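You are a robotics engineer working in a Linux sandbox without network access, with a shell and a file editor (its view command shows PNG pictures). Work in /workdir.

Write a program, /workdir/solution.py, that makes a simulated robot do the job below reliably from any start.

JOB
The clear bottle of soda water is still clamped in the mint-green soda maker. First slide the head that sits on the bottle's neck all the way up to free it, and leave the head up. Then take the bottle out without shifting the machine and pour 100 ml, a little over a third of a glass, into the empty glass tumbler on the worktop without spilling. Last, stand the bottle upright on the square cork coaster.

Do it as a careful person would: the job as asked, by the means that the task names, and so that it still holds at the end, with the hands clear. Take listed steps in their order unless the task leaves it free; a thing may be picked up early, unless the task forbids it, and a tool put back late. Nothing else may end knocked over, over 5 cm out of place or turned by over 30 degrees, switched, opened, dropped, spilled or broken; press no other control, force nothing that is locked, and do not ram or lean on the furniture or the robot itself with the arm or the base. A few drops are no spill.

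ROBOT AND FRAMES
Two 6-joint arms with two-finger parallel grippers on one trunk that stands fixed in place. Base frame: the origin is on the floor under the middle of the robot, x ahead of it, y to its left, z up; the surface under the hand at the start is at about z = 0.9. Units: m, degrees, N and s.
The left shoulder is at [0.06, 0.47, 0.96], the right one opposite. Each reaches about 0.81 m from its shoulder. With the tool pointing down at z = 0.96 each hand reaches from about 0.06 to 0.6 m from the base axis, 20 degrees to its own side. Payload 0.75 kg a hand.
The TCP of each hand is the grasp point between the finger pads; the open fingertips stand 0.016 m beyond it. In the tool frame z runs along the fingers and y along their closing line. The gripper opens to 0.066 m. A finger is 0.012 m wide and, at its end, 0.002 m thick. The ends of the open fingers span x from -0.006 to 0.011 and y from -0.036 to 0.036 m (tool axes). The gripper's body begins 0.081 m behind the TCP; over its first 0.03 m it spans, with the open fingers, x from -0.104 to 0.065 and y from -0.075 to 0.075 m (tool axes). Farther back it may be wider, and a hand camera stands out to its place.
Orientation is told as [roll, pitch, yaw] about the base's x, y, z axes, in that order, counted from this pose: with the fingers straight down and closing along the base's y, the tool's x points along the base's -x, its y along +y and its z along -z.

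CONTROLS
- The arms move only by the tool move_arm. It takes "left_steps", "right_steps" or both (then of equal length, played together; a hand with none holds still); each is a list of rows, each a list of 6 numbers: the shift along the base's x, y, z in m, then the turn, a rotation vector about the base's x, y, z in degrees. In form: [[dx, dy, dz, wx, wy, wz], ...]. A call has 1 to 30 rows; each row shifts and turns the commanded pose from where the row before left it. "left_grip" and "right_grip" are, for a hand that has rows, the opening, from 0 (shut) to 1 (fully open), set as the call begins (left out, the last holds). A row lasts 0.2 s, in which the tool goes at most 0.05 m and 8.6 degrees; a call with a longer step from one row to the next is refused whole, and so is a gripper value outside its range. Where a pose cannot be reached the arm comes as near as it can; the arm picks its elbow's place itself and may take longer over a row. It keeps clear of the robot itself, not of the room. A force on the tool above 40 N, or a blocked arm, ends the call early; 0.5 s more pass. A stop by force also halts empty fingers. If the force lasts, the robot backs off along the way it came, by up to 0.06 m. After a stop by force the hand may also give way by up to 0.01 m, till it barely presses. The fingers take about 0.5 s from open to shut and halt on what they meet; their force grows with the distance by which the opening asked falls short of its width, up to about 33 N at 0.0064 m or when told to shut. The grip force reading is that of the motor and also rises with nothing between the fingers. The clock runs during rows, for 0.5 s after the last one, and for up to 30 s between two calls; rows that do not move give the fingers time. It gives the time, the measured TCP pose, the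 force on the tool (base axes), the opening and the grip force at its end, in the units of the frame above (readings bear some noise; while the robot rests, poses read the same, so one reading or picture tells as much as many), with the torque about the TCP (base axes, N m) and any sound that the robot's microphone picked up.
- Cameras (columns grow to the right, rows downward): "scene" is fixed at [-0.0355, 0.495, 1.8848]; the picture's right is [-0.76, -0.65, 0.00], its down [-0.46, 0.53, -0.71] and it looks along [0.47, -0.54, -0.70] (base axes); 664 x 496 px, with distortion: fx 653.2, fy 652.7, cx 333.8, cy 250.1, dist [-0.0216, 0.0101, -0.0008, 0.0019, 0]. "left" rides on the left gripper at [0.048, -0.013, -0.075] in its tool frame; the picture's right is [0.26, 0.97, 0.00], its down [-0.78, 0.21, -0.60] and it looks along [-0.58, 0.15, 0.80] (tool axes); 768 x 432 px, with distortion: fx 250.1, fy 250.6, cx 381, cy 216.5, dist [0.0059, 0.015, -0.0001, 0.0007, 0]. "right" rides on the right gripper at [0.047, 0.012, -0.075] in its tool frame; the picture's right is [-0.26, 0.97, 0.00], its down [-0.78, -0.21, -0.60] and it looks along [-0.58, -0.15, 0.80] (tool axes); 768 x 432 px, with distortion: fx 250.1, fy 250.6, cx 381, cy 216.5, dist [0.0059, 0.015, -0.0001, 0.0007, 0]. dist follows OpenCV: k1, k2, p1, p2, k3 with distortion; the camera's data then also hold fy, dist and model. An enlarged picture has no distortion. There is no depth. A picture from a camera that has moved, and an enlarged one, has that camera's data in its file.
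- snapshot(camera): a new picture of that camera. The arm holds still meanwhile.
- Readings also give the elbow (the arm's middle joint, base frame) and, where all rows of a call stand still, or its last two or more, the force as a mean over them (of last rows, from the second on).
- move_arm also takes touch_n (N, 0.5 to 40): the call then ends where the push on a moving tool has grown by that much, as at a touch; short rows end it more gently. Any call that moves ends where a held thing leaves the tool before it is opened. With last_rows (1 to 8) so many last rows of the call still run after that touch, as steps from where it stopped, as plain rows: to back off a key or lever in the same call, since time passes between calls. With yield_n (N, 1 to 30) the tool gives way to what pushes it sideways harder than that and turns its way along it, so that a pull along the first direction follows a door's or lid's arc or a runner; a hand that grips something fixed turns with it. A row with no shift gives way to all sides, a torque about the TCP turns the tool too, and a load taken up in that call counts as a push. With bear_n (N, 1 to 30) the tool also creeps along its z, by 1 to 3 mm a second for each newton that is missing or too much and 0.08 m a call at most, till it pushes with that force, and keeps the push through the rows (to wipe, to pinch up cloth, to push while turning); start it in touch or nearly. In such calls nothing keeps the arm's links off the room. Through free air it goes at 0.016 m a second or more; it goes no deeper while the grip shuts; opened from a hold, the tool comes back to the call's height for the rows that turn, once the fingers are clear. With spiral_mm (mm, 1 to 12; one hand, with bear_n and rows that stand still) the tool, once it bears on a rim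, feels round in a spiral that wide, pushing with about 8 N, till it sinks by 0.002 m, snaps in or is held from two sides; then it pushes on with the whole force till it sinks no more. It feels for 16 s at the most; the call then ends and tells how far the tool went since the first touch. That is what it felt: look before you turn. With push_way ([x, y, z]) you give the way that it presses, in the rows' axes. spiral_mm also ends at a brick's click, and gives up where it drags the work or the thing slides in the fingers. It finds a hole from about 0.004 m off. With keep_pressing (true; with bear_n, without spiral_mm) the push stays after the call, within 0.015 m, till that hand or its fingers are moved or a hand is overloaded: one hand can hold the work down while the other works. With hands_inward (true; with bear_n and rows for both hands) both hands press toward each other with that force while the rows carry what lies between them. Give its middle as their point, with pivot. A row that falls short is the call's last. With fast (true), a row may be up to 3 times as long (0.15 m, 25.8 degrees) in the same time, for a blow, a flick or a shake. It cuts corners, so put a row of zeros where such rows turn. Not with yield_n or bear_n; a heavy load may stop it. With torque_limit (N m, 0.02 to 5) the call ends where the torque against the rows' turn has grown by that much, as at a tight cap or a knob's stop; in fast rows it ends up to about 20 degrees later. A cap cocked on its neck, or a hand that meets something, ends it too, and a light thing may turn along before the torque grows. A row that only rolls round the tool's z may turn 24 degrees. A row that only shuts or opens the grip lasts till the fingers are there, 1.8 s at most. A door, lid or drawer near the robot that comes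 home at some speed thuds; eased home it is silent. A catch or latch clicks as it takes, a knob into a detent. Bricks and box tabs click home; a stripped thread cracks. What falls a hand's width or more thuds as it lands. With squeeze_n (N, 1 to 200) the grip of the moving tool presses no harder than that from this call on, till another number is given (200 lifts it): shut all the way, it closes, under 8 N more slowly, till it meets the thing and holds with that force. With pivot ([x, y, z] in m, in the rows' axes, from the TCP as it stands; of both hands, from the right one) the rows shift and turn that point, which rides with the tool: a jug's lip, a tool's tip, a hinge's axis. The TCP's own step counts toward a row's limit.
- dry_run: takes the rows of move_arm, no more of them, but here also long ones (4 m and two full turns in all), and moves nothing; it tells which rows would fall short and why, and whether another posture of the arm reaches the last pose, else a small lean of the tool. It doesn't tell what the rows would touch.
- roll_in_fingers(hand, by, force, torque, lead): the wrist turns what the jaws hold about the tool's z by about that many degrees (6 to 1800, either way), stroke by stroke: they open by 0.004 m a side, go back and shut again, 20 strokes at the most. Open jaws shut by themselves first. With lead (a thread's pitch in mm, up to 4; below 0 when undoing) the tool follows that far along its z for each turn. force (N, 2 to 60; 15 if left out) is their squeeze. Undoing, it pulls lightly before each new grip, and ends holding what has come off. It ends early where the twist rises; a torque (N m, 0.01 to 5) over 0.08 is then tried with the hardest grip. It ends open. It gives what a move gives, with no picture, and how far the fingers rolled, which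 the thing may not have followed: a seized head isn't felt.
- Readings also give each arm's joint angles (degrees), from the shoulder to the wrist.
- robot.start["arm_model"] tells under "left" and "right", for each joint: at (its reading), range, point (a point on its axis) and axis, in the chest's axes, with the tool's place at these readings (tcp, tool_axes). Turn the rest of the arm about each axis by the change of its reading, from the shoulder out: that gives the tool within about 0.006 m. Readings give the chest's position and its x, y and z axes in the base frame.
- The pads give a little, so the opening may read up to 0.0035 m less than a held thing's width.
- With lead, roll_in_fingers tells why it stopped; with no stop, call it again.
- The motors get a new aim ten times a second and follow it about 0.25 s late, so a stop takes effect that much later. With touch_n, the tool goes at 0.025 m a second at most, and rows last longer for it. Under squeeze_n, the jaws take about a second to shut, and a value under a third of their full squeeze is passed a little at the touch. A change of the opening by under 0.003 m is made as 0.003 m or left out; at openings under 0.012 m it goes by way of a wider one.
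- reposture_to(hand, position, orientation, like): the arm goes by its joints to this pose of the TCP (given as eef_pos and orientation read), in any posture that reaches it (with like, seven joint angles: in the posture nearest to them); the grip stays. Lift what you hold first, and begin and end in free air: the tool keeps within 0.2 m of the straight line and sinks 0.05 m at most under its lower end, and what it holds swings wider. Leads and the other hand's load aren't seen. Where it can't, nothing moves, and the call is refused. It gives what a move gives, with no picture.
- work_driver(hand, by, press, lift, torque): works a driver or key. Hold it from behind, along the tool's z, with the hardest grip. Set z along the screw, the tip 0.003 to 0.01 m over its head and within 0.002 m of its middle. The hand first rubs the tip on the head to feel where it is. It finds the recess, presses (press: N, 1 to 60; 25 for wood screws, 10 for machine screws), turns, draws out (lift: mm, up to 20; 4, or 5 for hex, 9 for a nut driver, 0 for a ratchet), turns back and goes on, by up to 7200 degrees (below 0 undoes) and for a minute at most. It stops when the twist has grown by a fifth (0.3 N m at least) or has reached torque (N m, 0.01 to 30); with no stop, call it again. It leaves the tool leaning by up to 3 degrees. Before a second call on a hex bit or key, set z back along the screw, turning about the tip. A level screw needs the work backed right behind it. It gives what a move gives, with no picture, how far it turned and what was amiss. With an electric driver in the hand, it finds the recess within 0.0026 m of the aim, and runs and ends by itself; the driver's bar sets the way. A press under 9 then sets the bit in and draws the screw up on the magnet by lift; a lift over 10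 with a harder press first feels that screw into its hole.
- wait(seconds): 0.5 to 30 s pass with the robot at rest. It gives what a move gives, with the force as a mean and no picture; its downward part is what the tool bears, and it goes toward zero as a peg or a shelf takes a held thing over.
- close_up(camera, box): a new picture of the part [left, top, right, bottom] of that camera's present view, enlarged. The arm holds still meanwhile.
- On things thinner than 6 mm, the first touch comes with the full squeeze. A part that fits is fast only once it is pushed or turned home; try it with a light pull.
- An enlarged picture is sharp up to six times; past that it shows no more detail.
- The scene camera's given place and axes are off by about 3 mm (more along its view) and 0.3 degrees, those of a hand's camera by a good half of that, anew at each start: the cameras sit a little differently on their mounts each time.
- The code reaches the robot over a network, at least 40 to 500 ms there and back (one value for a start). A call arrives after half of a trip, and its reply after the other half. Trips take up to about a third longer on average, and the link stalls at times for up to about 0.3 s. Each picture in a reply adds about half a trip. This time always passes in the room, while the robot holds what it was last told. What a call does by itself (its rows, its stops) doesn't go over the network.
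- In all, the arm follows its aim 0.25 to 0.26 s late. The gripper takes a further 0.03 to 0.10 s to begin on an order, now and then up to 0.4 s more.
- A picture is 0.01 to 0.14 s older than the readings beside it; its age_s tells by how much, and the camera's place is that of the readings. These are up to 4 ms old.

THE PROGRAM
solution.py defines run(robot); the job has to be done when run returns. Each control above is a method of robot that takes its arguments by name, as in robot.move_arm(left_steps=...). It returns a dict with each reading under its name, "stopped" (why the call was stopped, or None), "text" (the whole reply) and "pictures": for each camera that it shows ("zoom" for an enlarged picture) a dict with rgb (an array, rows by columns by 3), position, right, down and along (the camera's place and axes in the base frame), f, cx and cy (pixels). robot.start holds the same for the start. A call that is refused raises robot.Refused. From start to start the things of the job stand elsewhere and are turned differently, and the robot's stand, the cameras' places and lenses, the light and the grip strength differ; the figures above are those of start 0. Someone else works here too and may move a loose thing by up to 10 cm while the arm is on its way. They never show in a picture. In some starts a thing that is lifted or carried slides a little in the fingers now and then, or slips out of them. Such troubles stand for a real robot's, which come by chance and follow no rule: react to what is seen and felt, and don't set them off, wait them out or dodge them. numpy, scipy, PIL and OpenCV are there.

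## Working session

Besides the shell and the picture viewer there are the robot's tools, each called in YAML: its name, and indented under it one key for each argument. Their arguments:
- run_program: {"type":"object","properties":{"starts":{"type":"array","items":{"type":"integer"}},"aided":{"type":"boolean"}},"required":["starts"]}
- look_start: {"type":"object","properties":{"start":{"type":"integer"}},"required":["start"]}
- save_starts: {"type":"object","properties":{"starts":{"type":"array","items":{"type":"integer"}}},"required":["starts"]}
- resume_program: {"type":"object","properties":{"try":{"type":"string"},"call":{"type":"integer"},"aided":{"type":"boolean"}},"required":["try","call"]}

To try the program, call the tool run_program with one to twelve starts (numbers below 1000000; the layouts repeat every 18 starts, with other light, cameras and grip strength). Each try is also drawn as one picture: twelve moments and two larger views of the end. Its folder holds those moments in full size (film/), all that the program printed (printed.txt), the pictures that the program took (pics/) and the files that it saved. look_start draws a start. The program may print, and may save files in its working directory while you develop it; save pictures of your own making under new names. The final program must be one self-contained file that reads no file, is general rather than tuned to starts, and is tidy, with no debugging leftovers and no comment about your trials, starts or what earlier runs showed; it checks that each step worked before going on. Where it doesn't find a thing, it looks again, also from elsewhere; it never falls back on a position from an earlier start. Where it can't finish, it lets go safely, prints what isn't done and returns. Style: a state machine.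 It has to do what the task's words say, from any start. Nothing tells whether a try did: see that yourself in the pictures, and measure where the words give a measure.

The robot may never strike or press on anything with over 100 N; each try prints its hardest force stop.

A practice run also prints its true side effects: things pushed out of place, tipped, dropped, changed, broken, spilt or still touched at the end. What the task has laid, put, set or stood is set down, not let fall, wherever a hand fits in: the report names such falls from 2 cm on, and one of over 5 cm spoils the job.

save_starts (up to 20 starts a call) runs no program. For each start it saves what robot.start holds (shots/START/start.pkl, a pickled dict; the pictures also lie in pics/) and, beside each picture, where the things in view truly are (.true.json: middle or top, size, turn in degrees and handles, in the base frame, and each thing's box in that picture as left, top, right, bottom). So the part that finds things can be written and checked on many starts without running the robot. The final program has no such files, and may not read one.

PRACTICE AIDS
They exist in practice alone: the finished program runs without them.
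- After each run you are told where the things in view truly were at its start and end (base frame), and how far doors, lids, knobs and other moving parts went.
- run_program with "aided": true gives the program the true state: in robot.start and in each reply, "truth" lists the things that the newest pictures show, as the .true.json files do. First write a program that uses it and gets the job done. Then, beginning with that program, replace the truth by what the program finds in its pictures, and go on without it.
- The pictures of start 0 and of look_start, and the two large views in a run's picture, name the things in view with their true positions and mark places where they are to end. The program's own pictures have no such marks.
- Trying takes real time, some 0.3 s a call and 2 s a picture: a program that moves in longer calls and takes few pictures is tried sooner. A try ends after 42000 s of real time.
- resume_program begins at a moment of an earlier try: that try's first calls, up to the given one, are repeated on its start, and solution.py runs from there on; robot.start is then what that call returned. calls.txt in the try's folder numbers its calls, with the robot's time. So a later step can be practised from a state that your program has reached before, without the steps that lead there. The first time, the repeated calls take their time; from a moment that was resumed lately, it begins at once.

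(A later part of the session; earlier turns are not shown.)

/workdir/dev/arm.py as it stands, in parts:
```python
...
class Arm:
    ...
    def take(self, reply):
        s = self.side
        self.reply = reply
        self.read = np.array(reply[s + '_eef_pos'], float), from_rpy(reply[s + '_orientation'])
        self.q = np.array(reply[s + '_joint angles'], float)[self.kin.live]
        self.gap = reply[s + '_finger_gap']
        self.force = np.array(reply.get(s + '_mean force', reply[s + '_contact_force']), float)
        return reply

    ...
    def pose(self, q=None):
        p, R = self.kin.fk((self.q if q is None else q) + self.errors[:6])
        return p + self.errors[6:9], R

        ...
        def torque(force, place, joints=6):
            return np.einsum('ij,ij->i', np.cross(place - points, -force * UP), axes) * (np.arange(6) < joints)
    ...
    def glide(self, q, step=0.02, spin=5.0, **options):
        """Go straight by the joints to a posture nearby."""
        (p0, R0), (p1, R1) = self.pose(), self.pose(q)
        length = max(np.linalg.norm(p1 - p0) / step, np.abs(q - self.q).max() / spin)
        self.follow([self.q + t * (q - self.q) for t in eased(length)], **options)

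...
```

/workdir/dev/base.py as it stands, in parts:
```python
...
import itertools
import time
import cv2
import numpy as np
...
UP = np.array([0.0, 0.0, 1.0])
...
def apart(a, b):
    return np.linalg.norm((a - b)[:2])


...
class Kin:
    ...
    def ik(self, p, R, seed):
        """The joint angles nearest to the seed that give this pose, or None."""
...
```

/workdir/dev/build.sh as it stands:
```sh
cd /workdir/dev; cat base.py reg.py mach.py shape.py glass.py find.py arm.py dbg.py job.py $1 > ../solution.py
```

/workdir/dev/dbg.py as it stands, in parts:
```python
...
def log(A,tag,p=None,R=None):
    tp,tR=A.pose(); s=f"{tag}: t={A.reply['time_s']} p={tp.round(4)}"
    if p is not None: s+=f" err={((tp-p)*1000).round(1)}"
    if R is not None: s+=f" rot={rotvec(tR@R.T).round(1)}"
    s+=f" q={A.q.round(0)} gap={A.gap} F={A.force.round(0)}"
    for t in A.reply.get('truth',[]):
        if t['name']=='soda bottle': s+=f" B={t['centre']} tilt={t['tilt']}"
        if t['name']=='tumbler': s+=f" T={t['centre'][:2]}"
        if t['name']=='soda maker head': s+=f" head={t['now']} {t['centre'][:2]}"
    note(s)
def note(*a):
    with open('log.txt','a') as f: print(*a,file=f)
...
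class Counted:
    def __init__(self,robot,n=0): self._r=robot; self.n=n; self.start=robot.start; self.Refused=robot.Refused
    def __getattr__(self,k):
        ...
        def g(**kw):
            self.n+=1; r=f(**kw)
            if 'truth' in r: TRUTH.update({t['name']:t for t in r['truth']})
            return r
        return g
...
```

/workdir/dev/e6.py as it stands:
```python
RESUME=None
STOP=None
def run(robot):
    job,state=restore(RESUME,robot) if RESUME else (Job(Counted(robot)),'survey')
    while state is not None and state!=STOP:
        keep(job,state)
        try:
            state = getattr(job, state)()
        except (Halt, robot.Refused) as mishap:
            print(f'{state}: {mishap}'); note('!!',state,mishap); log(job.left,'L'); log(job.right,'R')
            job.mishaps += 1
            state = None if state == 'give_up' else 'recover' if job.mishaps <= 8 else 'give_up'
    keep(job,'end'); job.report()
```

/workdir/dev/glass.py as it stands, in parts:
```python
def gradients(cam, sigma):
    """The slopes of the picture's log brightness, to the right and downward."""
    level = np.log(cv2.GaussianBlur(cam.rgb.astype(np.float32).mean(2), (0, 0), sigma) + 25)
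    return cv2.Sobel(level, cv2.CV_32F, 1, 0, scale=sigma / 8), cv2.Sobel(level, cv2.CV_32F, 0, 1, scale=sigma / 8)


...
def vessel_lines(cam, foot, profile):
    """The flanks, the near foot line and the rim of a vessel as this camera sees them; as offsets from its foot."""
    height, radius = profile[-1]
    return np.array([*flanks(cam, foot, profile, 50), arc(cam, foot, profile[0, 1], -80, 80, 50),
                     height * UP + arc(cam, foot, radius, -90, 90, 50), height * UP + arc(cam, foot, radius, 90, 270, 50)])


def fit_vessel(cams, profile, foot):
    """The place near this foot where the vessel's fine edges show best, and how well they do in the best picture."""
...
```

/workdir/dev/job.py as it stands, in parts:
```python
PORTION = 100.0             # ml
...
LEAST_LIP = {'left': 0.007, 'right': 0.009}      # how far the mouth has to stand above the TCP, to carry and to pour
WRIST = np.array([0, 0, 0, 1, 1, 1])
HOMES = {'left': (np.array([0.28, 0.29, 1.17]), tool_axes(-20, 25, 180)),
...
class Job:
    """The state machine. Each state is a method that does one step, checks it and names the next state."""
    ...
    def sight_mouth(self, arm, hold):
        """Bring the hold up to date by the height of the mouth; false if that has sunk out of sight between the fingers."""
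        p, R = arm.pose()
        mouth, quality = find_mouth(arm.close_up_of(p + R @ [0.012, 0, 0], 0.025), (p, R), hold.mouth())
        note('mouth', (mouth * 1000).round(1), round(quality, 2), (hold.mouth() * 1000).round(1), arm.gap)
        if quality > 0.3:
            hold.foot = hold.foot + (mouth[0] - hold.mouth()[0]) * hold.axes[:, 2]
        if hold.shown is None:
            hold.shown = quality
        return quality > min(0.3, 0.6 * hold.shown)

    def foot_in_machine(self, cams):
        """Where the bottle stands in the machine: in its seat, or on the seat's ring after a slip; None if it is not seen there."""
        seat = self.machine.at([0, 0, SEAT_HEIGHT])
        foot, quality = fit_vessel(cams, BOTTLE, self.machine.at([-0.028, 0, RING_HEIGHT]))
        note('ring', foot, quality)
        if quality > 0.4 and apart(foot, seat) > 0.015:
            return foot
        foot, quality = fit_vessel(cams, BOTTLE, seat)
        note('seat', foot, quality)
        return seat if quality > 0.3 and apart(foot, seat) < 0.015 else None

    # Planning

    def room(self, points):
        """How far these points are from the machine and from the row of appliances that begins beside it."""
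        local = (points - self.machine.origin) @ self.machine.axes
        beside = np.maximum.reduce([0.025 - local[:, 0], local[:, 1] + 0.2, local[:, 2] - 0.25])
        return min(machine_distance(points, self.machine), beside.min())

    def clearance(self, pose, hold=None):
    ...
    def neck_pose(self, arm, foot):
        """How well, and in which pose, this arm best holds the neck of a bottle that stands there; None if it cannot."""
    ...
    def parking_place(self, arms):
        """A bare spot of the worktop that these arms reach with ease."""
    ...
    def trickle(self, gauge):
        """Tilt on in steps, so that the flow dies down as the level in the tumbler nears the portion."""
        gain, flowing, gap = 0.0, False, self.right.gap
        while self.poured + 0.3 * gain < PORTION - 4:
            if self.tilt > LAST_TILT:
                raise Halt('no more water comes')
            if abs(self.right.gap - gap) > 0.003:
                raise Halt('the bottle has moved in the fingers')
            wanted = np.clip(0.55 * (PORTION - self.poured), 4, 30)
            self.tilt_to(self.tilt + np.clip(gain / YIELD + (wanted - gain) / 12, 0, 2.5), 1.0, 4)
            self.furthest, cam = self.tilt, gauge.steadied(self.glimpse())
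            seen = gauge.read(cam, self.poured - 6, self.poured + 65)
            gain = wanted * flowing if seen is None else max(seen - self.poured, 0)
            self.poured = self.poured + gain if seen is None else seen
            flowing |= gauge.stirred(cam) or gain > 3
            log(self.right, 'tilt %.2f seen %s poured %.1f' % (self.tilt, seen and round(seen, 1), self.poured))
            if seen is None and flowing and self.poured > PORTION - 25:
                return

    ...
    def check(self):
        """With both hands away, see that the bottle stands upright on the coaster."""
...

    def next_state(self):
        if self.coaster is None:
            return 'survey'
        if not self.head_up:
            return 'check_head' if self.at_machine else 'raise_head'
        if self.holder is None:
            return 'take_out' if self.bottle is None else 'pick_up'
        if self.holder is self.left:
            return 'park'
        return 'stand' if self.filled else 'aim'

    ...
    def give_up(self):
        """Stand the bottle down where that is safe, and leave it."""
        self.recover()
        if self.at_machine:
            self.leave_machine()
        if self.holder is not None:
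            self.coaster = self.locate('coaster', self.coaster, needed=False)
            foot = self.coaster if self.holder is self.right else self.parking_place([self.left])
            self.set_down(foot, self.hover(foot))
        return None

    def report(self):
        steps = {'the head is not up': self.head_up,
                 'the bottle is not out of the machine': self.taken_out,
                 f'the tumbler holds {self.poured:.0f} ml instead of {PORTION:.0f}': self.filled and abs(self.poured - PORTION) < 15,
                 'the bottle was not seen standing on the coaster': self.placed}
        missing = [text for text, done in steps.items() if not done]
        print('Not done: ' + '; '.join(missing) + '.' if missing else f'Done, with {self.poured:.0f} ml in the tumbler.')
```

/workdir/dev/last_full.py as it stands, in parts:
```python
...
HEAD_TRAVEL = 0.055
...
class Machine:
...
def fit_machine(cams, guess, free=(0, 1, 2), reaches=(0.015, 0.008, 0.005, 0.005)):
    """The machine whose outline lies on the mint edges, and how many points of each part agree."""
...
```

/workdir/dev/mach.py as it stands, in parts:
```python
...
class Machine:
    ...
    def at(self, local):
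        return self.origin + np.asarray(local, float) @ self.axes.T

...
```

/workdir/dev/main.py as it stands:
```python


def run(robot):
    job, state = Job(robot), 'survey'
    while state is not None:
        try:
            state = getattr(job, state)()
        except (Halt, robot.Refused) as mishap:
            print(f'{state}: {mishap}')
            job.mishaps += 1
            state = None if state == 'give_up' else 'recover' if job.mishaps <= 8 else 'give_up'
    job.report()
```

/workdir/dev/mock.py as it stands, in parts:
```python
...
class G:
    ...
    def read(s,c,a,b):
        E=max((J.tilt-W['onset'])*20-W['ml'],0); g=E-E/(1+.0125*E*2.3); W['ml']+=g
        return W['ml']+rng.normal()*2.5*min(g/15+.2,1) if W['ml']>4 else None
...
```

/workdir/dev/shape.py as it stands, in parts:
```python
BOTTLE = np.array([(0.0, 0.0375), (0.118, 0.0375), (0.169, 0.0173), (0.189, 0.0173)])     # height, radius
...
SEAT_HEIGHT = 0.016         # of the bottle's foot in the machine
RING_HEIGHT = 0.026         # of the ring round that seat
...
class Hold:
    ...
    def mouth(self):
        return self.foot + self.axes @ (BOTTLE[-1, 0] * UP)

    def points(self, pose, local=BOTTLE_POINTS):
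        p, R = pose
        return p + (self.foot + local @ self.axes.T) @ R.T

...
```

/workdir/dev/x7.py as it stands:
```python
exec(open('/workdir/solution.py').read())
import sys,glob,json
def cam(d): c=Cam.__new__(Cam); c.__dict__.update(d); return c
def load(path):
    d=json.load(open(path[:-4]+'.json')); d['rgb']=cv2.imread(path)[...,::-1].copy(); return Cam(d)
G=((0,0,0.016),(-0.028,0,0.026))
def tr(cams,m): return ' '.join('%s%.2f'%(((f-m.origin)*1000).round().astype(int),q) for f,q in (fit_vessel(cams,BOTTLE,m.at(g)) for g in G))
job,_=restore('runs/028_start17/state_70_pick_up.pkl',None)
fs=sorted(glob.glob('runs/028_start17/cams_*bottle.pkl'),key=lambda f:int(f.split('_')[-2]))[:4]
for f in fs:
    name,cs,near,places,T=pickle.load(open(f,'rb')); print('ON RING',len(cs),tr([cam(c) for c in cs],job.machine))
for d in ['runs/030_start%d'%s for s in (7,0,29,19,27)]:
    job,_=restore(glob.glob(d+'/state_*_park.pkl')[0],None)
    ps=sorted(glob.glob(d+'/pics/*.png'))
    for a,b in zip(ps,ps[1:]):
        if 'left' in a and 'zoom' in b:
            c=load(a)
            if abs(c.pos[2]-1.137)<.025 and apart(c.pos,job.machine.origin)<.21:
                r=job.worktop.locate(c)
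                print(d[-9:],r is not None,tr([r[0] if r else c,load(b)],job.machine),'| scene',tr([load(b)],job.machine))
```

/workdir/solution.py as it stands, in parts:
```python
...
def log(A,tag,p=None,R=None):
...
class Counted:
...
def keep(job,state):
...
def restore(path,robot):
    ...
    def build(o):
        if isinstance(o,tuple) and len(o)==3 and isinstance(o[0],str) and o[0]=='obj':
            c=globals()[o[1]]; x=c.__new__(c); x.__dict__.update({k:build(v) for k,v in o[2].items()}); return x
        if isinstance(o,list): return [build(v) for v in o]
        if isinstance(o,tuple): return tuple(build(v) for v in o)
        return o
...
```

```bash
cd /workdir; for d in runs/028_start* runs/030_start*; do [ -d $d ] || continue; echo -n "${d#runs/}: "; grep -o '^tilt [0-9.]* seen [^ ]* poured [0-9.]*\|^at rest [0-9.]*' $d/log.txt | awk '/^tilt/{if($6>0)printf "%s@%s ", ($4=="None"?"("$6")":$6), $2} /^at rest/{printf "| REST %s | ", $3}'; echo; done
```

```text
028_start0: 5.2@87.00 12.1@89.33 70.5@91.60 83.7@91.60 93.5@91.90 | REST 92.9 | 
028_start1: 12.6@89.50 40.0@91.58 67.6@93.17 86.2@93.73 96.6@93.75 | REST 96.6 | 
028_start10: 26.7@89.50 57.1@91.11 78.9@92.07 88.6@92.30 100.3@92.50 | REST 99.7 | 
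028_start11: 14.2@92.00 43.9@94.03 73.5@95.54 92.3@95.76 | REST 91.7 | 91.7@94.64 92.3@95.03 95.4@95.36 | REST 102.8 | 
028_start14: 11.0@89.50 40.5@91.63 69.4@93.15 86.8@93.59 95.4@93.62 | REST 95.4 | 
028_start15: 9.4@87.00 26.7@89.19 57.6@91.11 82.5@92.02 94.1@92.02 | REST 94.1 | 
028_start16: 26.1@89.50 60.6@91.13 80.7@91.79 92.9@92.00 | REST 92.9 | 
028_start17: 
028_start28: 15.3@89.50 36.6@91.49 71.7@93.28 91.1@93.40 | REST 90.5 | 91.1@92.34 95.4@92.73 | REST 98.5 | 
028_start5: 11.0@89.50 46.2@91.63 77.7@92.93 91.7@92.93 99.1@92.93 | REST 99.1 | 
028_start7: 3.6@89.50 33.8@91.88 62.9@93.37 80.1@94.10 95.4@94.44 | REST 95.4 | 
028_start8: 26.1@89.50 58.8@91.13 78.9@91.93 94.1@92.22 | REST 93.5 | 
030_start0: 22.8@89.50 52.5@91.24 78.3@92.43 92.3@92.56 | REST 92.3 | 
030_start17: 20.1@89.50 53.6@91.33 81.9@92.34 90.5@92.34 96.6@92.49 | REST 95.4 | 
030_start19: 19.0@89.50 48.4@91.37 77.7@92.75 93.5@92.79 | REST 92.9 | 
030_start27: 20.7@89.50 51.9@91.31 81.3@92.48 97.2@92.48 | REST 96.6 | 
030_start29: 16.9@89.50 46.7@91.44 75.9@92.88 89.8@93.02 94.1@93.02 102.2@93.21 | REST 102.2 | 
030_start32: 22.8@89.50 55.3@91.24 82.5@92.20 93.5@92.20 | REST 93.5 | 
030_start5: 5.2@89.50 62.3@91.83 76.5@91.83 83.7@92.43 93.5@92.93 | REST 96.6 | 
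030_start7: 12.1@89.50 48.4@91.60 75.9@92.75 89.8@92.94 96.0@92.94 | REST 96.0 | 
```

```bash
cd /workdir; cp dev/job.py dev/job_030.py; python3 - <<'E'
p='dev/job.py'; s=open(p).read()
old=s[s.index("        seat = self.machine.at([0, 0, SEAT_HEIGHT])\n        foot, quality = fit_vessel(cams, BOTTLE, self.machine.at([-0.028"):s.index("    # Planning")]
new='''        seat = self.machine.at([0, 0, SEAT_HEIGHT])
        seated, well_seated = fit_vessel(cams, BOTTLE, seat)
        perched, well_perched = fit_vessel(cams, BOTTLE, self.machine.at([-0.028, 0, RING_HEIGHT]))
        note('seat', seated, well_seated, perched, well_perched)
        if well_perched > max(well_seated + 0.05, 0.4) and apart(perched, seat) > 0.015:
            return perched
        return seat if well_seated > 0.3 and apart(seated, seat) < 0.015 else None

'''
s=s.replace(old,new)
s=s.replace('''        if quality > 0.3:
            hold.foot = hold.foot + (mouth[0] - hold.mouth()[0]) * hold.axes[:, 2]
''','''        rise = mouth[0] - hold.mouth()[0]
        if quality > 0.3 and (hold.shown is None or rise < 0.004):
            hold.foot = hold.foot + rise * hold.axes[:, 2]
''')
s=s.replace("while self.poured + 0.3 * gain < PORTION - 4:","while self.poured + 0.15 * gain < PORTION - 3.5:")
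open(p,'w').write(s)
E
cat dev/reg.py dev/mach.py; python3 -m pyflakes --version; cat dev/mock.py
```

```text
TABLE_Z = 0.9


def moved(cam, x):
    """The camera shifted by x[:3] (m) and turned about its own place by x[3:] (radians)."""
    new = copy.copy(cam)
    new.pos = cam.pos + x[:3]
    new.R = cam.R @ Rot.from_rotvec(x[3:]).as_matrix().T
    return new


def box_around(cam, point, half):
    """The part of the picture that reaches so far above and below this point."""
    rows, columns = cam.rgb.shape[:2]
    size = np.array([columns / rows, 1]) * min(half * cam.K[0, 0] / ((point - cam.pos) @ cam.R[2]), rows / 2 - 1)
    middle = np.clip(cam.project(point), size, [columns - 1, rows - 1] - size)
    return np.r_[middle - size, middle + size].astype(int).tolist()


def sample(cam, image, P):
    uv = cam.project(P).astype(np.float32)
    return cv2.remap(image, uv[..., 0], uv[..., 1], cv2.INTER_LINEAR)


def colour_cast(pic):
    """The colour in which this camera shows the grey worktop."""
    spots = np.stack(np.meshgrid(np.arange(0.36, 0.7, 0.01), np.arange(-0.65, 0.65, 0.01), [TABLE_Z]), -1)[:, :, 0]
    rgb = sample(Cam(pic), pic['rgb'], spots).reshape(-1, 3).astype(float)
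    rgb = rgb[(rgb.mean(1) > 80) & (rgb.max(1) < 250)]
    return np.median(rgb / rgb.mean(1, keepdims=True), axis=0) if len(rgb) > 200 else np.ones(3)


class Worktop:
    """A map of the worktop's speckle, against which a hand camera is located."""
    CELL = 0.00125
    PATCH = 32

    def __init__(self, cams):
        xs, ys = np.arange(0.2, 0.8, self.CELL), np.arange(-0.65, 0.6, self.CELL)
        self.grid = np.stack(np.meshgrid(xs, ys, [TABLE_Z], indexing='ij'), -1)[:, :, 0]
        self.map = np.zeros(self.grid.shape[:2], np.float32)
        self.known = np.zeros(self.map.shape, bool)
        for cam in cams:
            speckle, good = self.flatten(cam)
            self.map[good] = speckle[good]
            self.known |= good

    def flatten(self, cam):
        rgb = sample(cam, cam.rgb, self.grid).astype(np.float32)
        ahead = (self.grid - cam.pos) @ cam.R[2] > 0.03
        grey = rgb.mean(2)
        smooth = cv2.GaussianBlur(rgb, (0, 0), 1.5)
        level = smooth.mean(2)
        good = ahead & (level > 70) & (np.ptp(smooth, axis=2) < 0.13 * level)
        good = cv2.erode(good.astype(np.uint8), np.ones((5, 5), np.uint8)).astype(np.float32)
        def blur(sigma):
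            return cv2.GaussianBlur(grey * good, (0, 0), sigma) / (cv2.GaussianBlur(good, (0, 0), sigma) + 1e-6)
        return np.clip(blur(1.0) / (blur(4.0) + 1) - 1, -0.1, 0.1) * good, good > 0

    def bare(self, point, radius):
        """What share of this circle shows the plain worktop."""
        return self.known[np.linalg.norm(self.grid[..., :2] - point[:2], axis=2) < radius].mean()

    def matches(self, cam, reach, least):
        speckle, good = self.flatten(cam)
        n = self.PATCH
        cover = cv2.boxFilter(good.astype(np.float32), -1, (n, n), anchor=(0, 0))
        seen, true = [], []
        for i in range(reach, good.shape[0] - n - reach, n // 2):
            for j in range(reach, good.shape[1] - n - reach, n // 2):
                if cover[i, j] < 0.85 or np.linalg.norm(self.grid[i, j] - cam.pos) > 0.65:
                    continue
                score = cv2.matchTemplate(self.map[i - reach:i + n + reach, j - reach:j + n + reach],
                                          speckle[i:i + n, j:j + n], cv2.TM_CCOEFF_NORMED)
                a, b = np.unravel_index(score.argmax(), score.shape)
                if score[a, b] < least or min(a, b) == 0 or max(a, b) == 2 * reach:
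                    continue
                fine = [peak_offset(*score[a - 1:a + 2, b]), peak_offset(*score[a, b - 1:b + 2]), 0]
                middle = self.grid[i, j] + np.array([1, 1, 0]) * (n - 1) / 2 * self.CELL
                seen.append(middle)
                true.append(middle + (np.array([a - reach, b - reach, 0]) + fine) * self.CELL)
        return np.reshape(seen, (-1, 3)), np.reshape(true, (-1, 3))

    def locate(self, cam):
        """The camera at its true place and the matched points, or None."""
        for reach, least, tolerance in ((44, 0.4, 0.003), (8, 0.45, 0.0015), (3, 0.5, 0.001)):
            seen, true = self.matches(cam, reach, least)
            if len(seen) < 12:
                return None
            H, agree = cv2.findHomography(seen[:, :2] * 1000, true[:, :2] * 1000, cv2.RANSAC, tolerance * 1000, maxIters=5000)
            if H is None or agree.sum() < 10:
                return None
            agree = agree.ravel() > 0
            uv, true = cam.project(seen[agree]), true[agree]
            fit = least_squares(lambda x: np.r_[(moved(cam, x).project(true) - uv).ravel(), x[:3] * 30, x[3:] * 5], np.zeros(6), loss='soft_l1', f_scale=0.5)
            cam = moved(cam, fit.x)
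        return cam, true, uv


def peak_offset(before, top, after):
    bend = before - 2 * top + after
    return 0.5 * (before - after) / bend if bend < 0 else 0.0
# The soda maker's rounded boxes, from the foot of the bottle's axis; y runs from the column to the handle.
BASE = ((-0.06, -0.16, 0.0), (0.06, 0.06, 0.019), 0.0085)
COLUMN = ((-0.0485, -0.1583, 0.016), (0.0485, -0.0764, 0.329), 0.0136)
HEAD = ((-0.0336, -0.075, 0.222), (0.0336, 0.033, 0.2587), 0.0035)
HEAD_TRAVEL = 0.055


def balanced(cam):
    """The picture as floats, scaled so that its pale surfaces are grey."""
    rgb = cv2.GaussianBlur(cam.rgb, (0, 0), 0.7).astype(np.float32) + 1
    level = rgb.mean(2)
    pale = (level > 80) & (level < 245) & (np.ptp(rgb, axis=2) < 0.16 * level)
    if pale.sum() < 500:
        return rgb
    return rgb / np.median(rgb[pale] / level[pale][:, None], axis=0).astype(np.float32)


def mintness(cam):
    r, g, b = np.moveaxis(balanced(cam), 2, 0)
    return np.clip((g - r) / (g + r + 20) / 0.12, 0, 1) * (g > b) * (g > 45)


def pick(image, uv):
    """Bilinear values of the image at these pixels; NaN outside it."""
    flat = np.asarray(uv, np.float32).reshape(-1, 2)
    values = map_coordinates(image, flat.T[::-1], order=1, cval=np.nan, output=np.float32)
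    return values.reshape(np.shape(uv)[:-1])


class Machine:
    def __init__(self, x, y, yaw, lift=0.0):
        self.pose = np.array([x, y, yaw, lift], float)
        self.origin = np.array([x, y, TABLE_Z])
        self.axes = turn(UP, yaw)
        self.lift = lift

    def at(self, local):
        return self.origin + np.asarray(local, float) @ self.axes.T

    def parts(self):
        rise = np.array([0, 0, self.lift])
        return [BASE, COLUMN, (HEAD[0] + rise, HEAD[1] + rise, HEAD[2])]

    def corners(self, low, high, radius):
        return self.at(list(itertools.product(*zip(np.add(low, radius), np.subtract(high, radius)))))

    def outline(self, cam):
        """Points on the outline of each part as this camera sees it, their outward normals and parts."""
        points, normals, owners = [], [], []
        for k, (low, high, radius) in enumerate(self.parts()):
            corners = self.corners(low, high, radius)
            middle = corners.mean(0)
            for a, b in itertools.combinations(range(8), 2):
                if (a ^ b) not in (1, 2, 4):
                    continue
                n = unit(np.cross(corners[a] - cam.pos, corners[b] - cam.pos))
                n *= np.sign(n @ (cam.pos - middle))
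                if ((corners - cam.pos) @ n).max() > 1e-9:
                    continue
                count = int(np.linalg.norm(corners[a] - corners[b]) / 0.006) + 2
                points.append(np.linspace(corners[a], corners[b], count) + radius * n)
                normals.append(np.tile(n, (count, 1)))
                owners += [k] * count
        return np.vstack(points), np.vstack(normals), np.array(owners)

    def mask(self, cam, shrink):
        image = np.zeros([n // shrink for n in cam.rgb.shape[:2]], np.uint8)
        for low, high, radius in self.parts():
            uv = cam.project(self.corners(low, high, radius * 0.3)) / shrink
            cv2.fillConvexPoly(image, cv2.convexHull(np.round(uv).astype(np.int32)), 1)
        return image


def edge_offsets(cam, image, points, normals, reach):
    """How far along its normal each point is from where the image falls from 1 to 0; NaN where it doesn't."""
    steps = np.linspace(-reach, reach, 41)
    probes = points[:, None] + steps[:, None] * normals[:, None]
    values = pick(image, cam.project(probes))
    clean = (values[:, :4].min(1) > 0.6) & (values[:, -4:].max(1) < 0.4) & ((points - cam.pos) @ cam.R[2] > 0.03)
    inside, outside = values[:, :4].mean(1), values[:, -4:].mean(1)
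    share = np.clip((values - outside[:, None]) / np.maximum(inside - outside, 0.1)[:, None], 0, 1)
    clean &= np.abs(np.diff(share)).sum(1) < 1.8
    return np.where(clean, (share.mean(1) - 0.5) * 2 * reach * 41 / 40, np.nan)


def fit_machine(cams, guess, free=(0, 1, 2), reaches=(0.015, 0.008, 0.005, 0.005)):
    """The machine whose outline lies on the mint edges, and how many points of each part agree."""
    images = [mintness(cam) for cam in cams]
    machine, agreeing = guess, np.zeros(3, int)
    for reach in reaches:
        rows, offsets, parts = [], [], []
        for cam, image in zip(cams, images):
            points, normals, owners = machine.outline(cam)
            found = edge_offsets(cam, image, points, normals, reach)
            swing = np.einsum('ij,ij->i', np.cross(UP, points - machine.origin), normals) * np.pi / 180
            seen = np.isfinite(found)
            rows.append(np.c_[normals[:, :2], swing, normals[:, 2] * (owners == 2)][seen][:, free])
            offsets.append(found[seen])
            parts.append(owners[seen])
        A, b, parts = np.vstack(rows), np.concatenate(offsets), np.concatenate(parts)
        if len(b) < 20:
            return machine, np.zeros(3, int)
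        step = least_squares(lambda x: (A @ x - b) * 1000, np.zeros(len(free)), loss='cauchy', f_scale=reach * 200, x_scale='jac').x
        pose = machine.pose.copy()
        pose[list(free)] += step
        machine, agreeing = Machine(*pose), np.bincount(parts[np.abs(A @ step - b) < 0.002], minlength=3)
    return machine, agreeing


def find_machine(cams):
    """The machine, sought in the first picture and fitted to all of them, or None."""
    cam = cams[0]
    mint = cv2.morphologyEx((mintness(cam) > 0.6).astype(np.uint8), cv2.MORPH_OPEN, np.ones((5, 5), np.uint8))
    count, labels, stats, middles = cv2.connectedComponentsWithStats(mint)
    if count < 2 or stats[1:, 4].max() < 1500:
        return None
    k = 1 + stats[1:, 4].argmax()
    blob = (labels == k)[1::2, 1::2]
    middle = cam.on_plane(middles[k], [0, 0, TABLE_Z + 0.19])

    def misfit(x):
        mask = Machine(x[0] / 100, x[1] / 100, x[2] * 10).mask(cam, 2) > 0
        return -(mask & blob).sum() / (mask | blob).sum()
    fits = []
    for yaw in range(-180, 180, 45):
        x = np.r_[(middle + turn(UP, yaw) @ [0, 0.08, 0])[:2] * 100, yaw / 10]
        simplex = x + np.r_[np.zeros((1, 3)), 2 * np.eye(3)]
        x = minimize(misfit, x, method='Nelder-Mead', options={'initial_simplex': simplex, 'xatol': 0.1, 'fatol': 0.005}).x
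        fits.append(fit_machine(cams, Machine(x[0] / 100, x[1] / 100, x[2] * 10)))
    machine, agreeing = max(fits, key=lambda fit: fit[1].sum() + 2 * fit[1][2])
    return machine if agreeing.sum() > 50 * len(cams) and agreeing[2] >= 15 else None
import sys; sys.path.insert(0,'/workdir')
import solution as S, json, pickle, time
from solution import *
class Rb:
    Refused=KeyError
LOG=[]
S.note=lambda *a:LOG.append(' '.join(map(str,a))); S.log=lambda *a:None; S.keep_gauge=lambda *a:None
def follow(self,path,free=True,**o):
    self.q=path[-1]; self.minq3=min(getattr(self,'minq3',999),min(q[2] for q in path))
    if 'grip' in o: self.send([],grip=o['grip'])
def send(self,aims,grip=None,**o):
    if grip is not None: self.gap=0.066 if grip else 0.034
def roll(self,d,rate,rest=0): self.q=self.q+[0,0,0,0,0,d]
Arm.follow,Arm.send,Arm.roll=follow,send,roll; Arm.look=lambda s,w:None
S.fit_machine=lambda c,m,**k:(m,np.array([50,50,50]))
class G:
    quality=1
    def __init__(s,c,f): s.foot=f; s.E=0; s.last=0
    def read(s,c,a,b):
        E=max((J.tilt-W['onset'])*20-W['ml'],0); g=E-E/(1+.0125*E*2.3); W['ml']+=g
        return W['ml']+rng.normal()*2.5*min(g/15+.2,1) if W['ml']>4 else None
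G.steadied=lambda s,c:c
G.stirred=lambda s,c:W['ml']>2
S.Gauge=G; import os; NOD=os.environ.get('NOD')
class M(Job):
    def zoom(s,*a): pass
    def glimpse(s): pass
    def sight_mouth(s,a,h): return True
    def foot_in_machine(s,c): return None
    def head_lift(s): return 0.055
    def push_head_up(s):
        s.left.assume(s.machine.at([-0.107,-0.034,0.27]),tool_axes(-12,-16,270),[52,-12,132,-137,62,-130]); return 0.055
    def locate(s,name,near,hands=(),needed=True):
        if not needed and NOD:
            for a in (s.left,s.right):
                if a is not s.holder: s.overlook(a)
        return near if name=='bottle' else W[name]
mode=sys.argv[2] if len(sys.argv)>2 else None; bad=0
for seed in range(int(sys.argv[1])):
    s=seed%18; rng=np.random.default_rng(seed); LOG.clear()
    rb=Rb(); rb.start=pickle.load(open(f'/workdir/shots/{s}/start.pkl','rb'))
    T={t['name']:t for t in json.load(open(f'/workdir/shots/{s}/pics/000_scene.true.json'))['things']}
    J=M(rb); J.machine=Machine(*T['soda bottle']['centre'][:2],0,0.0)
    W=dict(tumbler=np.r_[T['tumbler']['centre'][:2],.9],coaster=np.r_[T['cork coaster']['centre'][:2],.905],onset=rng.uniform(76,89),ml=0)
    J.tumbler,J.coaster=W['tumbler'],W['coaster']
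    while mode:
        p=W[mode]+heading(rng.uniform(0,360))*rng.uniform(.06,.1); l=p-J.machine.origin; other=W['coaster' if mode=='tumbler' else 'tumbler']
        if -.18<l[0]<-.02 and apart(p,other)>.1 and machine_distance(p[None]+.01*UP,J.machine)>.045 and l[1]<0: W[mode]=p; break
    J.worktop=Worktop([J.scene]); J.worktop.known[:]=True
    J.left.assume(J.machine.at([-0.17, 0.03, 0.2]), tool_axes(-15, 3, 180), [55, -20, 140, -120, 45, -50])
    state='raise_head'; out=[]; t0=time.time()
    while state:
        try:
            if state=='park': J.right.minq3=999
            state=getattr(J,state)()
        except Halt as e:
            out.append(f'{state}: {e}'); J.mishaps+=1; state=None if J.mishaps>1 else 'recover'
    w=[l for l in LOG if l.startswith('watch')]; tr=[l.split()[1][0]+'/'.join(l.split()[2:4]) for l in LOG if l.startswith('travel') and (l.split()[2]!='0' or float(l.split()[3])>.05)]
    bad+=not J.placed
    if not mode or out: print(seed,(W[mode or 'tumbler']-J.machine.origin)[:2].round(2),J.placed,'ml %.0f'%W['ml'],'az',J.azimuth,w and w[0][6:10],'q3 %.0f'%J.right.minq3,tr,set(out) or '','%.0fs'%(time.time()-t0))
print('failed',bad)
python3.13: No module named pyflakes
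```

```bash
cd /workdir; python3 - <<'E'
p='dev/job.py'; s=open(p).read()
s=s.replace('''            foot = self.coaster if self.holder is self.right else self.parking_place([self.left])
''','''            reached = self.neck_pose(self.holder, self.coaster)[1] is not None
            foot = self.coaster if reached else self.parking_place([self.holder])
''')
s=s.replace('''WRIST = np.array''','''MOST_MISHAPS, MOST_STEPS = 8, 50
WRIST = np.array''')
s=s.replace('''    def next_state(self):
''','''    def after_mishap(self):
        self.mishaps += 1
        return 'recover' if self.mishaps <= MOST_MISHAPS else 'give_up' if self.mishaps <= MOST_MISHAPS + 2 else None

    def next_state(self):
''')
open(p,'w').write(s)
open('dev/main.py','w').write('''

def run(robot):
    job, state, steps = Job(robot), 'survey', 0
    while state is not None:
        steps += 1
        try:
            state = getattr(job, state if steps <= MOST_STEPS else 'give_up')()
        except (Halt, robot.Refused, ValueError, cv2.error) as mishap:
            print(f'{state}: {mishap}')
            state = job.after_mishap()
    job.report()
''')
open('dev/e6.py','w').write('''RESUME=None
STOP=None
def run(robot):
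    job,state=restore(RESUME,robot) if RESUME else (Job(Counted(robot)),'survey')
    steps=0
    while state is not None and state!=STOP:
        keep(job,state); steps+=1
        try:
            state = getattr(job, state if steps <= MOST_STEPS else 'give_up')()
        except (Halt, robot.Refused) as mishap:
            print(f'{state}: {mishap}'); note('!!',state,mishap); log(job.left,'L'); log(job.right,'R')
            state = job.after_mishap()
    keep(job,'end'); job.report()
''')
p='dev/base.py'; s=open(p).read(); s=s.replace('import time\n',''); open(p,'w').write(s)
open('dev/head.py','w').write('''"""Free the soda maker's bottle, pour 100 ml from it into the tumbler and stand it on the coaster.

The job is a state machine (class Job):
survey -> raise_head -> check_head -> take_out -> park -> pick_up -> aim -> pour -> stand -> check.
A step that fails leads to recover and is taken up again from there; too many of them lead to give_up.
Lengths are in metres and angles in degrees. A pose is a pair of a position and a matrix of the tool's axes.
"""
''')
open('dev/final.py','w').write('''import re,ast,sys
parts=[open(f'/workdir/dev/{n}.py').read() for n in 'head base reg mach shape glass find arm job main'.split()]
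parts=['\\n'.join(l for l in p.split('\\n') if not re.match(r'\\s*(log|note|keep_gauge|keep_cams)\\(',l)).strip('\\n') for p in parts]
s=parts[0]+'\\n'+'\\n\\n\\n'.join(parts[1:])+'\\n'
s=re.sub(r'\\n{4,}','\\n\\n\\n',s)
out=sys.argv[1] if len(sys.argv)>1 else '/workdir/solution.py'
open(out,'w').write(s)
t=ast.parse(s)
loads={n.id for n in ast.walk(t) if isinstance(n,ast.Name) and isinstance(n.ctx,ast.Load)}
attrs={n.attr for n in ast.walk(t) if isinstance(n,ast.Attribute) and isinstance(n.ctx,ast.Load)}
strs={n.value for n in ast.walk(t) if isinstance(n,ast.Constant) and isinstance(n.value,str)}
for n in ast.walk(t):
    if isinstance(n,(ast.Import,ast.ImportFrom)):
        for a in n.names:
            if (a.asname or a.name) not in loads: print('unused import',a.name)
    if isinstance(n,(ast.FunctionDef,ast.ClassDef)) and n.name not in loads|attrs|strs and not n.name.startswith('__'): print('unused def',n.name)
    if isinstance(n,ast.Attribute) and isinstance(n.ctx,ast.Store) and n.attr not in attrs: print('unused attr',n.attr,n.lineno)
    if isinstance(n,ast.FunctionDef):
        L={m.id for m in ast.walk(n) if isinstance(m,ast.Name) and isinstance(m.ctx,ast.Load)}
        for m in ast.walk(n):
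            if isinstance(m,ast.Name) and isinstance(m.ctx,ast.Store) and m.id not in L and m.id!='_': print('unused var',n.name,m.id,m.lineno)
        for a in n.args.args:
            if a.arg not in L and a.arg!='self': print('unused arg',n.name,a.arg)
for n in t.body:
    if isinstance(n,ast.Assign):
        for m in ast.walk(n):
            if isinstance(m,ast.Name) and isinstance(m.ctx,ast.Store) and m.id not in loads: print('unused const',m.id)
import builtins
defined={m.id for m in ast.walk(t) if isinstance(m,ast.Name) and isinstance(m.ctx,ast.Store)}|{n.name for n in ast.walk(t) if isinstance(n,(ast.FunctionDef,ast.ClassDef,ast.ExceptHandler))}|{a.arg for a in ast.walk(t) if isinstance(a,ast.arg)}|{a.asname or a.name for n in ast.walk(t) if isinstance(n,(ast.Import,ast.ImportFrom)) for a in n.names}|set(dir(builtins))
print('undefined',loads-defined,'lines',s.count('\\n'),'longest',max(map(len,s.split('\\n'))))
''')
E
sed -i 's/^import sys; sys.path.insert(0,.\/workdir.)$/&\nimport time/' dev/mock.py; python3 dev/final.py && python3 dev/mock.py 18 2>&1 | tail -4
```

```text
unused def run
unused def jacobian
unused var glide R0 836
unused var glide R1 836
unused attr reply 704
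unused attr force 708
undefined set() lines 1525 longest 157
15 [-0.16 -0.17] True ml 99 az 0 [] q3 67 []  3s
16 [-0.12 -0.16] True ml 97 az 0 [] q3 80 []  3s
17 [-0.07 -0.23] True ml 99 az 0 [] q3 100 []  3s
failed 0
```

```bash
cd /workdir; python3 - <<'E'
import re
p='dev/base.py'; s=open(p).read()
a=s.index("    def jacobian"); b=s.index("    def ik(")
s=s[:a]+s[b:]; open(p,'w').write(s)
p='dev/arm.py'; s=open(p).read()
s=s.replace("        self.reply = reply\n","")
s=s.replace("        self.force = np.array(reply.get(s + '_mean force', reply[s + '_contact_force']), float)\n","")
s=s.replace('''        (p0, R0), (p1, R1) = self.pose(), self.pose(q)
        length = max(np.linalg.norm(p1 - p0) / step, np.abs(q - self.q).max() / spin)''','''        length = max(np.linalg.norm(self.pose(q)[0] - self.pose()[0]) / step, np.abs(q - self.q).max() / spin)''')
open(p,'w').write(s)
p='dev/dbg.py'; s=open(p).read()
s=s.replace("""    tp,tR=A.pose(); s=f"{tag}: t={A.reply['time_s']}""","""    r=A.robot.last; F=np.array(r.get(A.side+'_mean force',r[A.side+'_contact_force']),float)
    tp,tR=A.pose(); s=f"{tag}: t={r['time_s']}""").replace("F={A.force.round(0)}","F={F.round(0)}").replace("A.reply.get('truth',[])","r.get('truth',[])")
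s=s.replace("self.Refused=robot.Refused","self.Refused=robot.Refused; self.last=robot.start").replace("self.n+=1; r=f(**kw)\n","self.n+=1; r=f(**kw)\n            if k=='move_arm': self.last=r\n")
open(p,'w').write(s)
E
python3 dev/final.py; awk 'length>132{print FILENAME": "FNR": "$0}' dev/{base,reg,mach,shape,glass,find,arm,job,main}.py | grep -v ': *\(log\|note\)('
```

```text
unused def run
undefined set() lines 1518 longest 157
dev/reg.py: 95:             fit = least_squares(lambda x: np.r_[(moved(cam, x).project(true) - uv).ravel(), x[:3] * 30, x[3:] * 5], np.zeros(6), loss='soft_l1', f_scale=0.5)
dev/shape.py: 46:     return min(np.linalg.norm(np.maximum(np.maximum(low - local, local - high), 0), axis=1).min() for low, high, _ in machine.parts())
dev/glass.py: 15:     return np.nan_to_num((across ** 2 - 2 * lengthwise ** 2).clip(-across ** 2 - lengthwise ** 2) / (gx ** 2 + gy ** 2 + typical ** 2))
dev/glass.py: 62:     return np.array([heights[:, None] * UP + radii[:, None] * (cosine[:, None] * near + side * np.sqrt(1 - cosine[:, None] ** 2) * np.cross(UP, near))
dev/glass.py: 75:     views = [(cam, vessel_lines(cam, foot, profile), gradients(cam, max(0.0006 * cam.K[0, 0] / np.linalg.norm(foot - cam.pos), 0.8)))
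dev/glass.py: 79:         return np.array([edge_strength(slopes, cam.project(feet[:, None, None] + lines)).mean((1, 2)) for cam, lines, slopes in views])
dev/glass.py: 128:         cam.rgb = cv2.warpAffine(cam.rgb, np.array([[1, 0, x], [0, 1, y]], float), cam.rgb.shape[1::-1], borderMode=cv2.BORDER_REPLICATE)
dev/find.py: 8:     edge = np.arccos(np.clip((radii + np.gradient(radii, heights) * (away[:, 2:] - heights)) / np.hypot(away[:, :1], away[:, 1:2]), -1, 1))
dev/find.py: 10:     angles = np.arctan2(away[:, 1:2], away[:, :1]) + np.hstack([edge[:, :1] * bow, edge, np.pi + (np.pi - edge[:, -1:]) * bow, -edge[:, ::-1]])
dev/find.py: 34:             images.append([cv2.GaussianBlur(image * pale, (0, 0), sigma) for image in (colours[..., 0], colours[..., 0] - colours[..., 1], 1)])
dev/find.py: 42:                 sides = chains + np.multiply.outer([-gap, gap], normals * cam.K[0, 0] / np.linalg.norm(places - cam.pos, axis=1)[:, None, None])
dev/arm.py: 96:         own = torque(8, (points[1] + points[2]) / 2, 2) + torque(7, (points[2] + points[4]) / 2, 3) + torque(9, 0.6 * points[4] + 0.4 * p)
dev/job.py: 90:         fits = [fit_machine(cams, Machine(*self.machine.pose[:3], lift), free=(0, 1, 2, 3)) for lift in np.linspace(0, HEAD_TRAVEL, 5)]
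dev/job.py: 658:                  f'the tumbler holds {self.poured:.0f} ml instead of {PORTION:.0f}': self.filled and abs(self.poured - PORTION) < 15,
```

```bash
cd /workdir; python3 - <<'E'
def sub(p,*pairs):
    p='dev/'+p; s=open(p).read()
    for a,b in pairs:
        assert s.count(a)==1,(p,a)
        s=s.replace(a,b)
    open(p,'w').write(s)
sub('reg.py',("x[3:] * 5], np.zeros(6), loss","x[3:] * 5],\n                                np.zeros(6), loss"),
 ("astype(np.float32)\n        def blur","astype(np.float32)\n\n        def blur"))
sub('shape.py',("axis=1).min() for low, high, _ in","axis=1).min()\n               for low, high, _ in"))
sub('glass.py',("    return np.nan_to_num((across ** 2 - 2 * lengthwise ** 2).clip(-across ** 2 - lengthwise ** 2) / (gx ** 2 + gy ** 2 + typical ** 2))",
 "    excess = (across ** 2 - 2 * lengthwise ** 2).clip(-across ** 2 - lengthwise ** 2)\n    return np.nan_to_num(excess / (gx ** 2 + gy ** 2 + typical ** 2))"),
 ("""    return np.array([heights[:, None] * UP + radii[:, None] * (cosine[:, None] * near + side * np.sqrt(1 - cosine[:, None] ** 2) * np.cross(UP, near))
                     for side in (1, -1)])""","""    ahead, aside = np.outer(cosine, near), np.outer(np.sqrt(1 - cosine ** 2), np.cross(UP, near))
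    return np.array([heights[:, None] * UP + radii[:, None] * (ahead + side * aside) for side in (1, -1)])"""),
 ("""    views = [(cam, vessel_lines(cam, foot, profile), gradients(cam, max(0.0006 * cam.K[0, 0] / np.linalg.norm(foot - cam.pos), 0.8)))
             for cam in cams]""","""    sigmas = [max(0.0006 * cam.K[0, 0] / np.linalg.norm(foot - cam.pos), 0.8) for cam in cams]
    views = [(cam, vessel_lines(cam, foot, profile), gradients(cam, sigma)) for cam, sigma in zip(cams, sigmas)]"""),
 (".mean((1, 2)) for cam, lines, slopes in views])",".mean((1, 2))\n                         for cam, lines, slopes in views])"),
 ("        cam.rgb = cv2.warpAffine(cam.rgb, np.array([[1, 0, x], [0, 1, y]], float), cam.rgb.shape[1::-1], borderMode","        shift = np.array([[1, 0, x], [0, 1, y]], float)\n        cam.rgb = cv2.warpAffine(cam.rgb, shift, cam.rgb.shape[1::-1], borderMode"))
sub('find.py',("    edge = np.arccos(np.clip((radii + np.gradient(radii, heights) * (away[:, 2:] - heights)) / np.hypot(away[:, :1], away[:, 1:2]), -1, 1))",
 "    cosine = (radii + np.gradient(radii, heights) * (away[:, 2:] - heights)) / np.hypot(away[:, :1], away[:, 1:2])\n    edge = np.arccos(np.clip(cosine, -1, 1))"),
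 ("    angles = np.arctan2(away[:, 1:2], away[:, :1]) + np.hstack([edge[:, :1] * bow, edge, np.pi + (np.pi - edge[:, -1:]) * bow, -edge[:, ::-1]])",
  "    around = np.hstack([edge[:, :1] * bow, edge, np.pi + (np.pi - edge[:, -1:]) * bow, -edge[:, ::-1]])\n    angles = np.arctan2(away[:, 1:2], away[:, :1]) + around"),
 ("            images.append([cv2.GaussianBlur(image * pale, (0, 0), sigma) for image in (colours[..., 0], colours[..., 0] - colours[..., 1], 1)])",
  "            layers = colours[..., 0], colours[..., 0] - colours[..., 1], 1\n            images.append([cv2.GaussianBlur(layer * pale, (0, 0), sigma) for layer in layers])"),
 ("                sides = chains + np.multiply.outer([-gap, gap], normals * cam.K[0, 0] / np.linalg.norm(places - cam.pos, axis=1)[:, None, None])",
  "                scale = cam.K[0, 0] / np.linalg.norm(places - cam.pos, axis=1)\n                sides = chains + np.multiply.outer([-gap, gap], normals * scale[:, None, None])"))
sub('arm.py',("        own = torque(8, (points[1] + points[2]) / 2, 2) + torque(7, (points[2] + points[4]) / 2, 3) + torque(9, 0.6 * points[4] + 0.4 * p)",
 "        shoulder, elbow, wrist = points[[1, 2, 4]]\n        own = torque(8, (shoulder + elbow) / 2, 2) + torque(7, (elbow + wrist) / 2, 3) + torque(9, 0.6 * wrist + 0.4 * p)"))
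sub('job.py',("        fits = [fit_machine(cams, Machine(*self.machine.pose[:3], lift), free=(0, 1, 2, 3)) for lift in np.linspace(0, HEAD_TRAVEL, 5)]",
 "        guesses = [Machine(*self.machine.pose[:3], lift) for lift in np.linspace(0, HEAD_TRAVEL, 5)]\n        fits = [fit_machine(cams, guess, free=(0, 1, 2, 3)) for guess in guesses]"),
 ("    def report(self):\n","    def report(self):\n        measured = self.filled and abs(self.poured - PORTION) < 15\n"),
 (": self.filled and abs(self.poured - PORTION) < 15,",": measured,"))
E
python3 dev/final.py; python3 dev/mock.py 18 2>&1 | tail -2; sh dev/build.sh e6.py; python3 dev/x7.py | head -6; rm -f log.txt; cat dev/t13.py
```

```text
unused def run
undefined set() lines 1531 longest 132
17 [-0.07 -0.23] True ml 99 az 0 [] q3 100 []  3s
failed 0
ON RING 1 [-17  -2  16]0.52 [-26   3  26]0.65
ON RING 3 [-15  -1  16]0.55 [-26   3  26]0.68
ON RING 2 [-16  -1  16]0.49 [-27   3  26]0.61
ON RING 3 [-17  -2  16]0.53 [-27   3  26]0.67
30_start7 True [ 2 -1 16]0.54 [-11  10  26]0.42 | scene [ 1  0 16]0.55 [-11  10  26]0.42
30_start7 True [ 2  1 16]0.52 [-11  12  26]0.40 | scene [ 3  0 16]0.55 [-12  13  26]0.41
exec(open('/workdir/dev/t12.py').read())
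G=lattice((0.25,-0.6,.9),(0.75,0.45,.9),0.005)
o=[]
for s in STARTS:
    c=scene(s); T=truth(s); f=np.r_[T['tumbler']['centre'][:2],.9]; k=np.array(T['cork coaster']['centre'])
    F,q=find_vessel([c],TUMBLER,G)
    F2,q2=find_vessel([c],TUMBLER,G[np.linalg.norm(G-f,axis=1)>0.04])
    o.append(f'{s}:{((F-f)[:2]*1000).round().astype(int)} {q:.2f} {q2:.2f}({np.linalg.norm(F2-f)*100:.0f})')
print(' | '.join(o))
```

```bash
cd /workdir; python3 dev/t13.py | cut -c1-700; rm -f log.txt; python3 dev/final.py; cp solution.py dev/sol_031.py
```

```text
0:[ 6 -8] 0.76 0.40(3) | 1:[0 4] 0.94 0.28(62) | 2:[ 4 -7] 0.93 0.42(3) | 3:[ 0 -1] 0.88 0.31(15) | 4:[  7 -15] 0.59 0.33(4) | 5:[5 0] 0.91 0.40(18) | 6:[ 1 -3] 0.92 0.43(4) | 7:[7 1] 0.80 0.26(23) | 8:[-9  9] 0.90 0.33(20) | 9:[-1  2] 0.92 0.55(30) | 10:[2 9] 0.92 0.39(11) | 11:[ 0 -5] 0.84 0.36(3) | 12:[ 0 -2] 0.54 0.35(17) | 13:[-1  4] 0.80 0.36(48) | 14:[10 -8] 0.84 0.38(3) | 15:[-1 -9] 0.89 0.55(3) | 16:[-1  2] 0.89 0.42(19) | 17:[ 2 -5] 0.82 0.39(3) | 1018:[  7 -11] 0.88 0.45(36) | 1019:[-3  3] 0.88 0.27(32) | 1020:[  7 -11] 0.61 0.34(4) | 1021:[-3  1] 0.81 0.42(23) | 1022:[3 1] 0.92 0.32(14) | 1023:[-6  4] 0.87 0.38(3) | 1024:[0 3] 0.83 0.30(19) | 1025:[ 1 -7] 0.87 0.42(19) | 1026:[14
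unused def run
undefined set() lines 1531 longest 132
```

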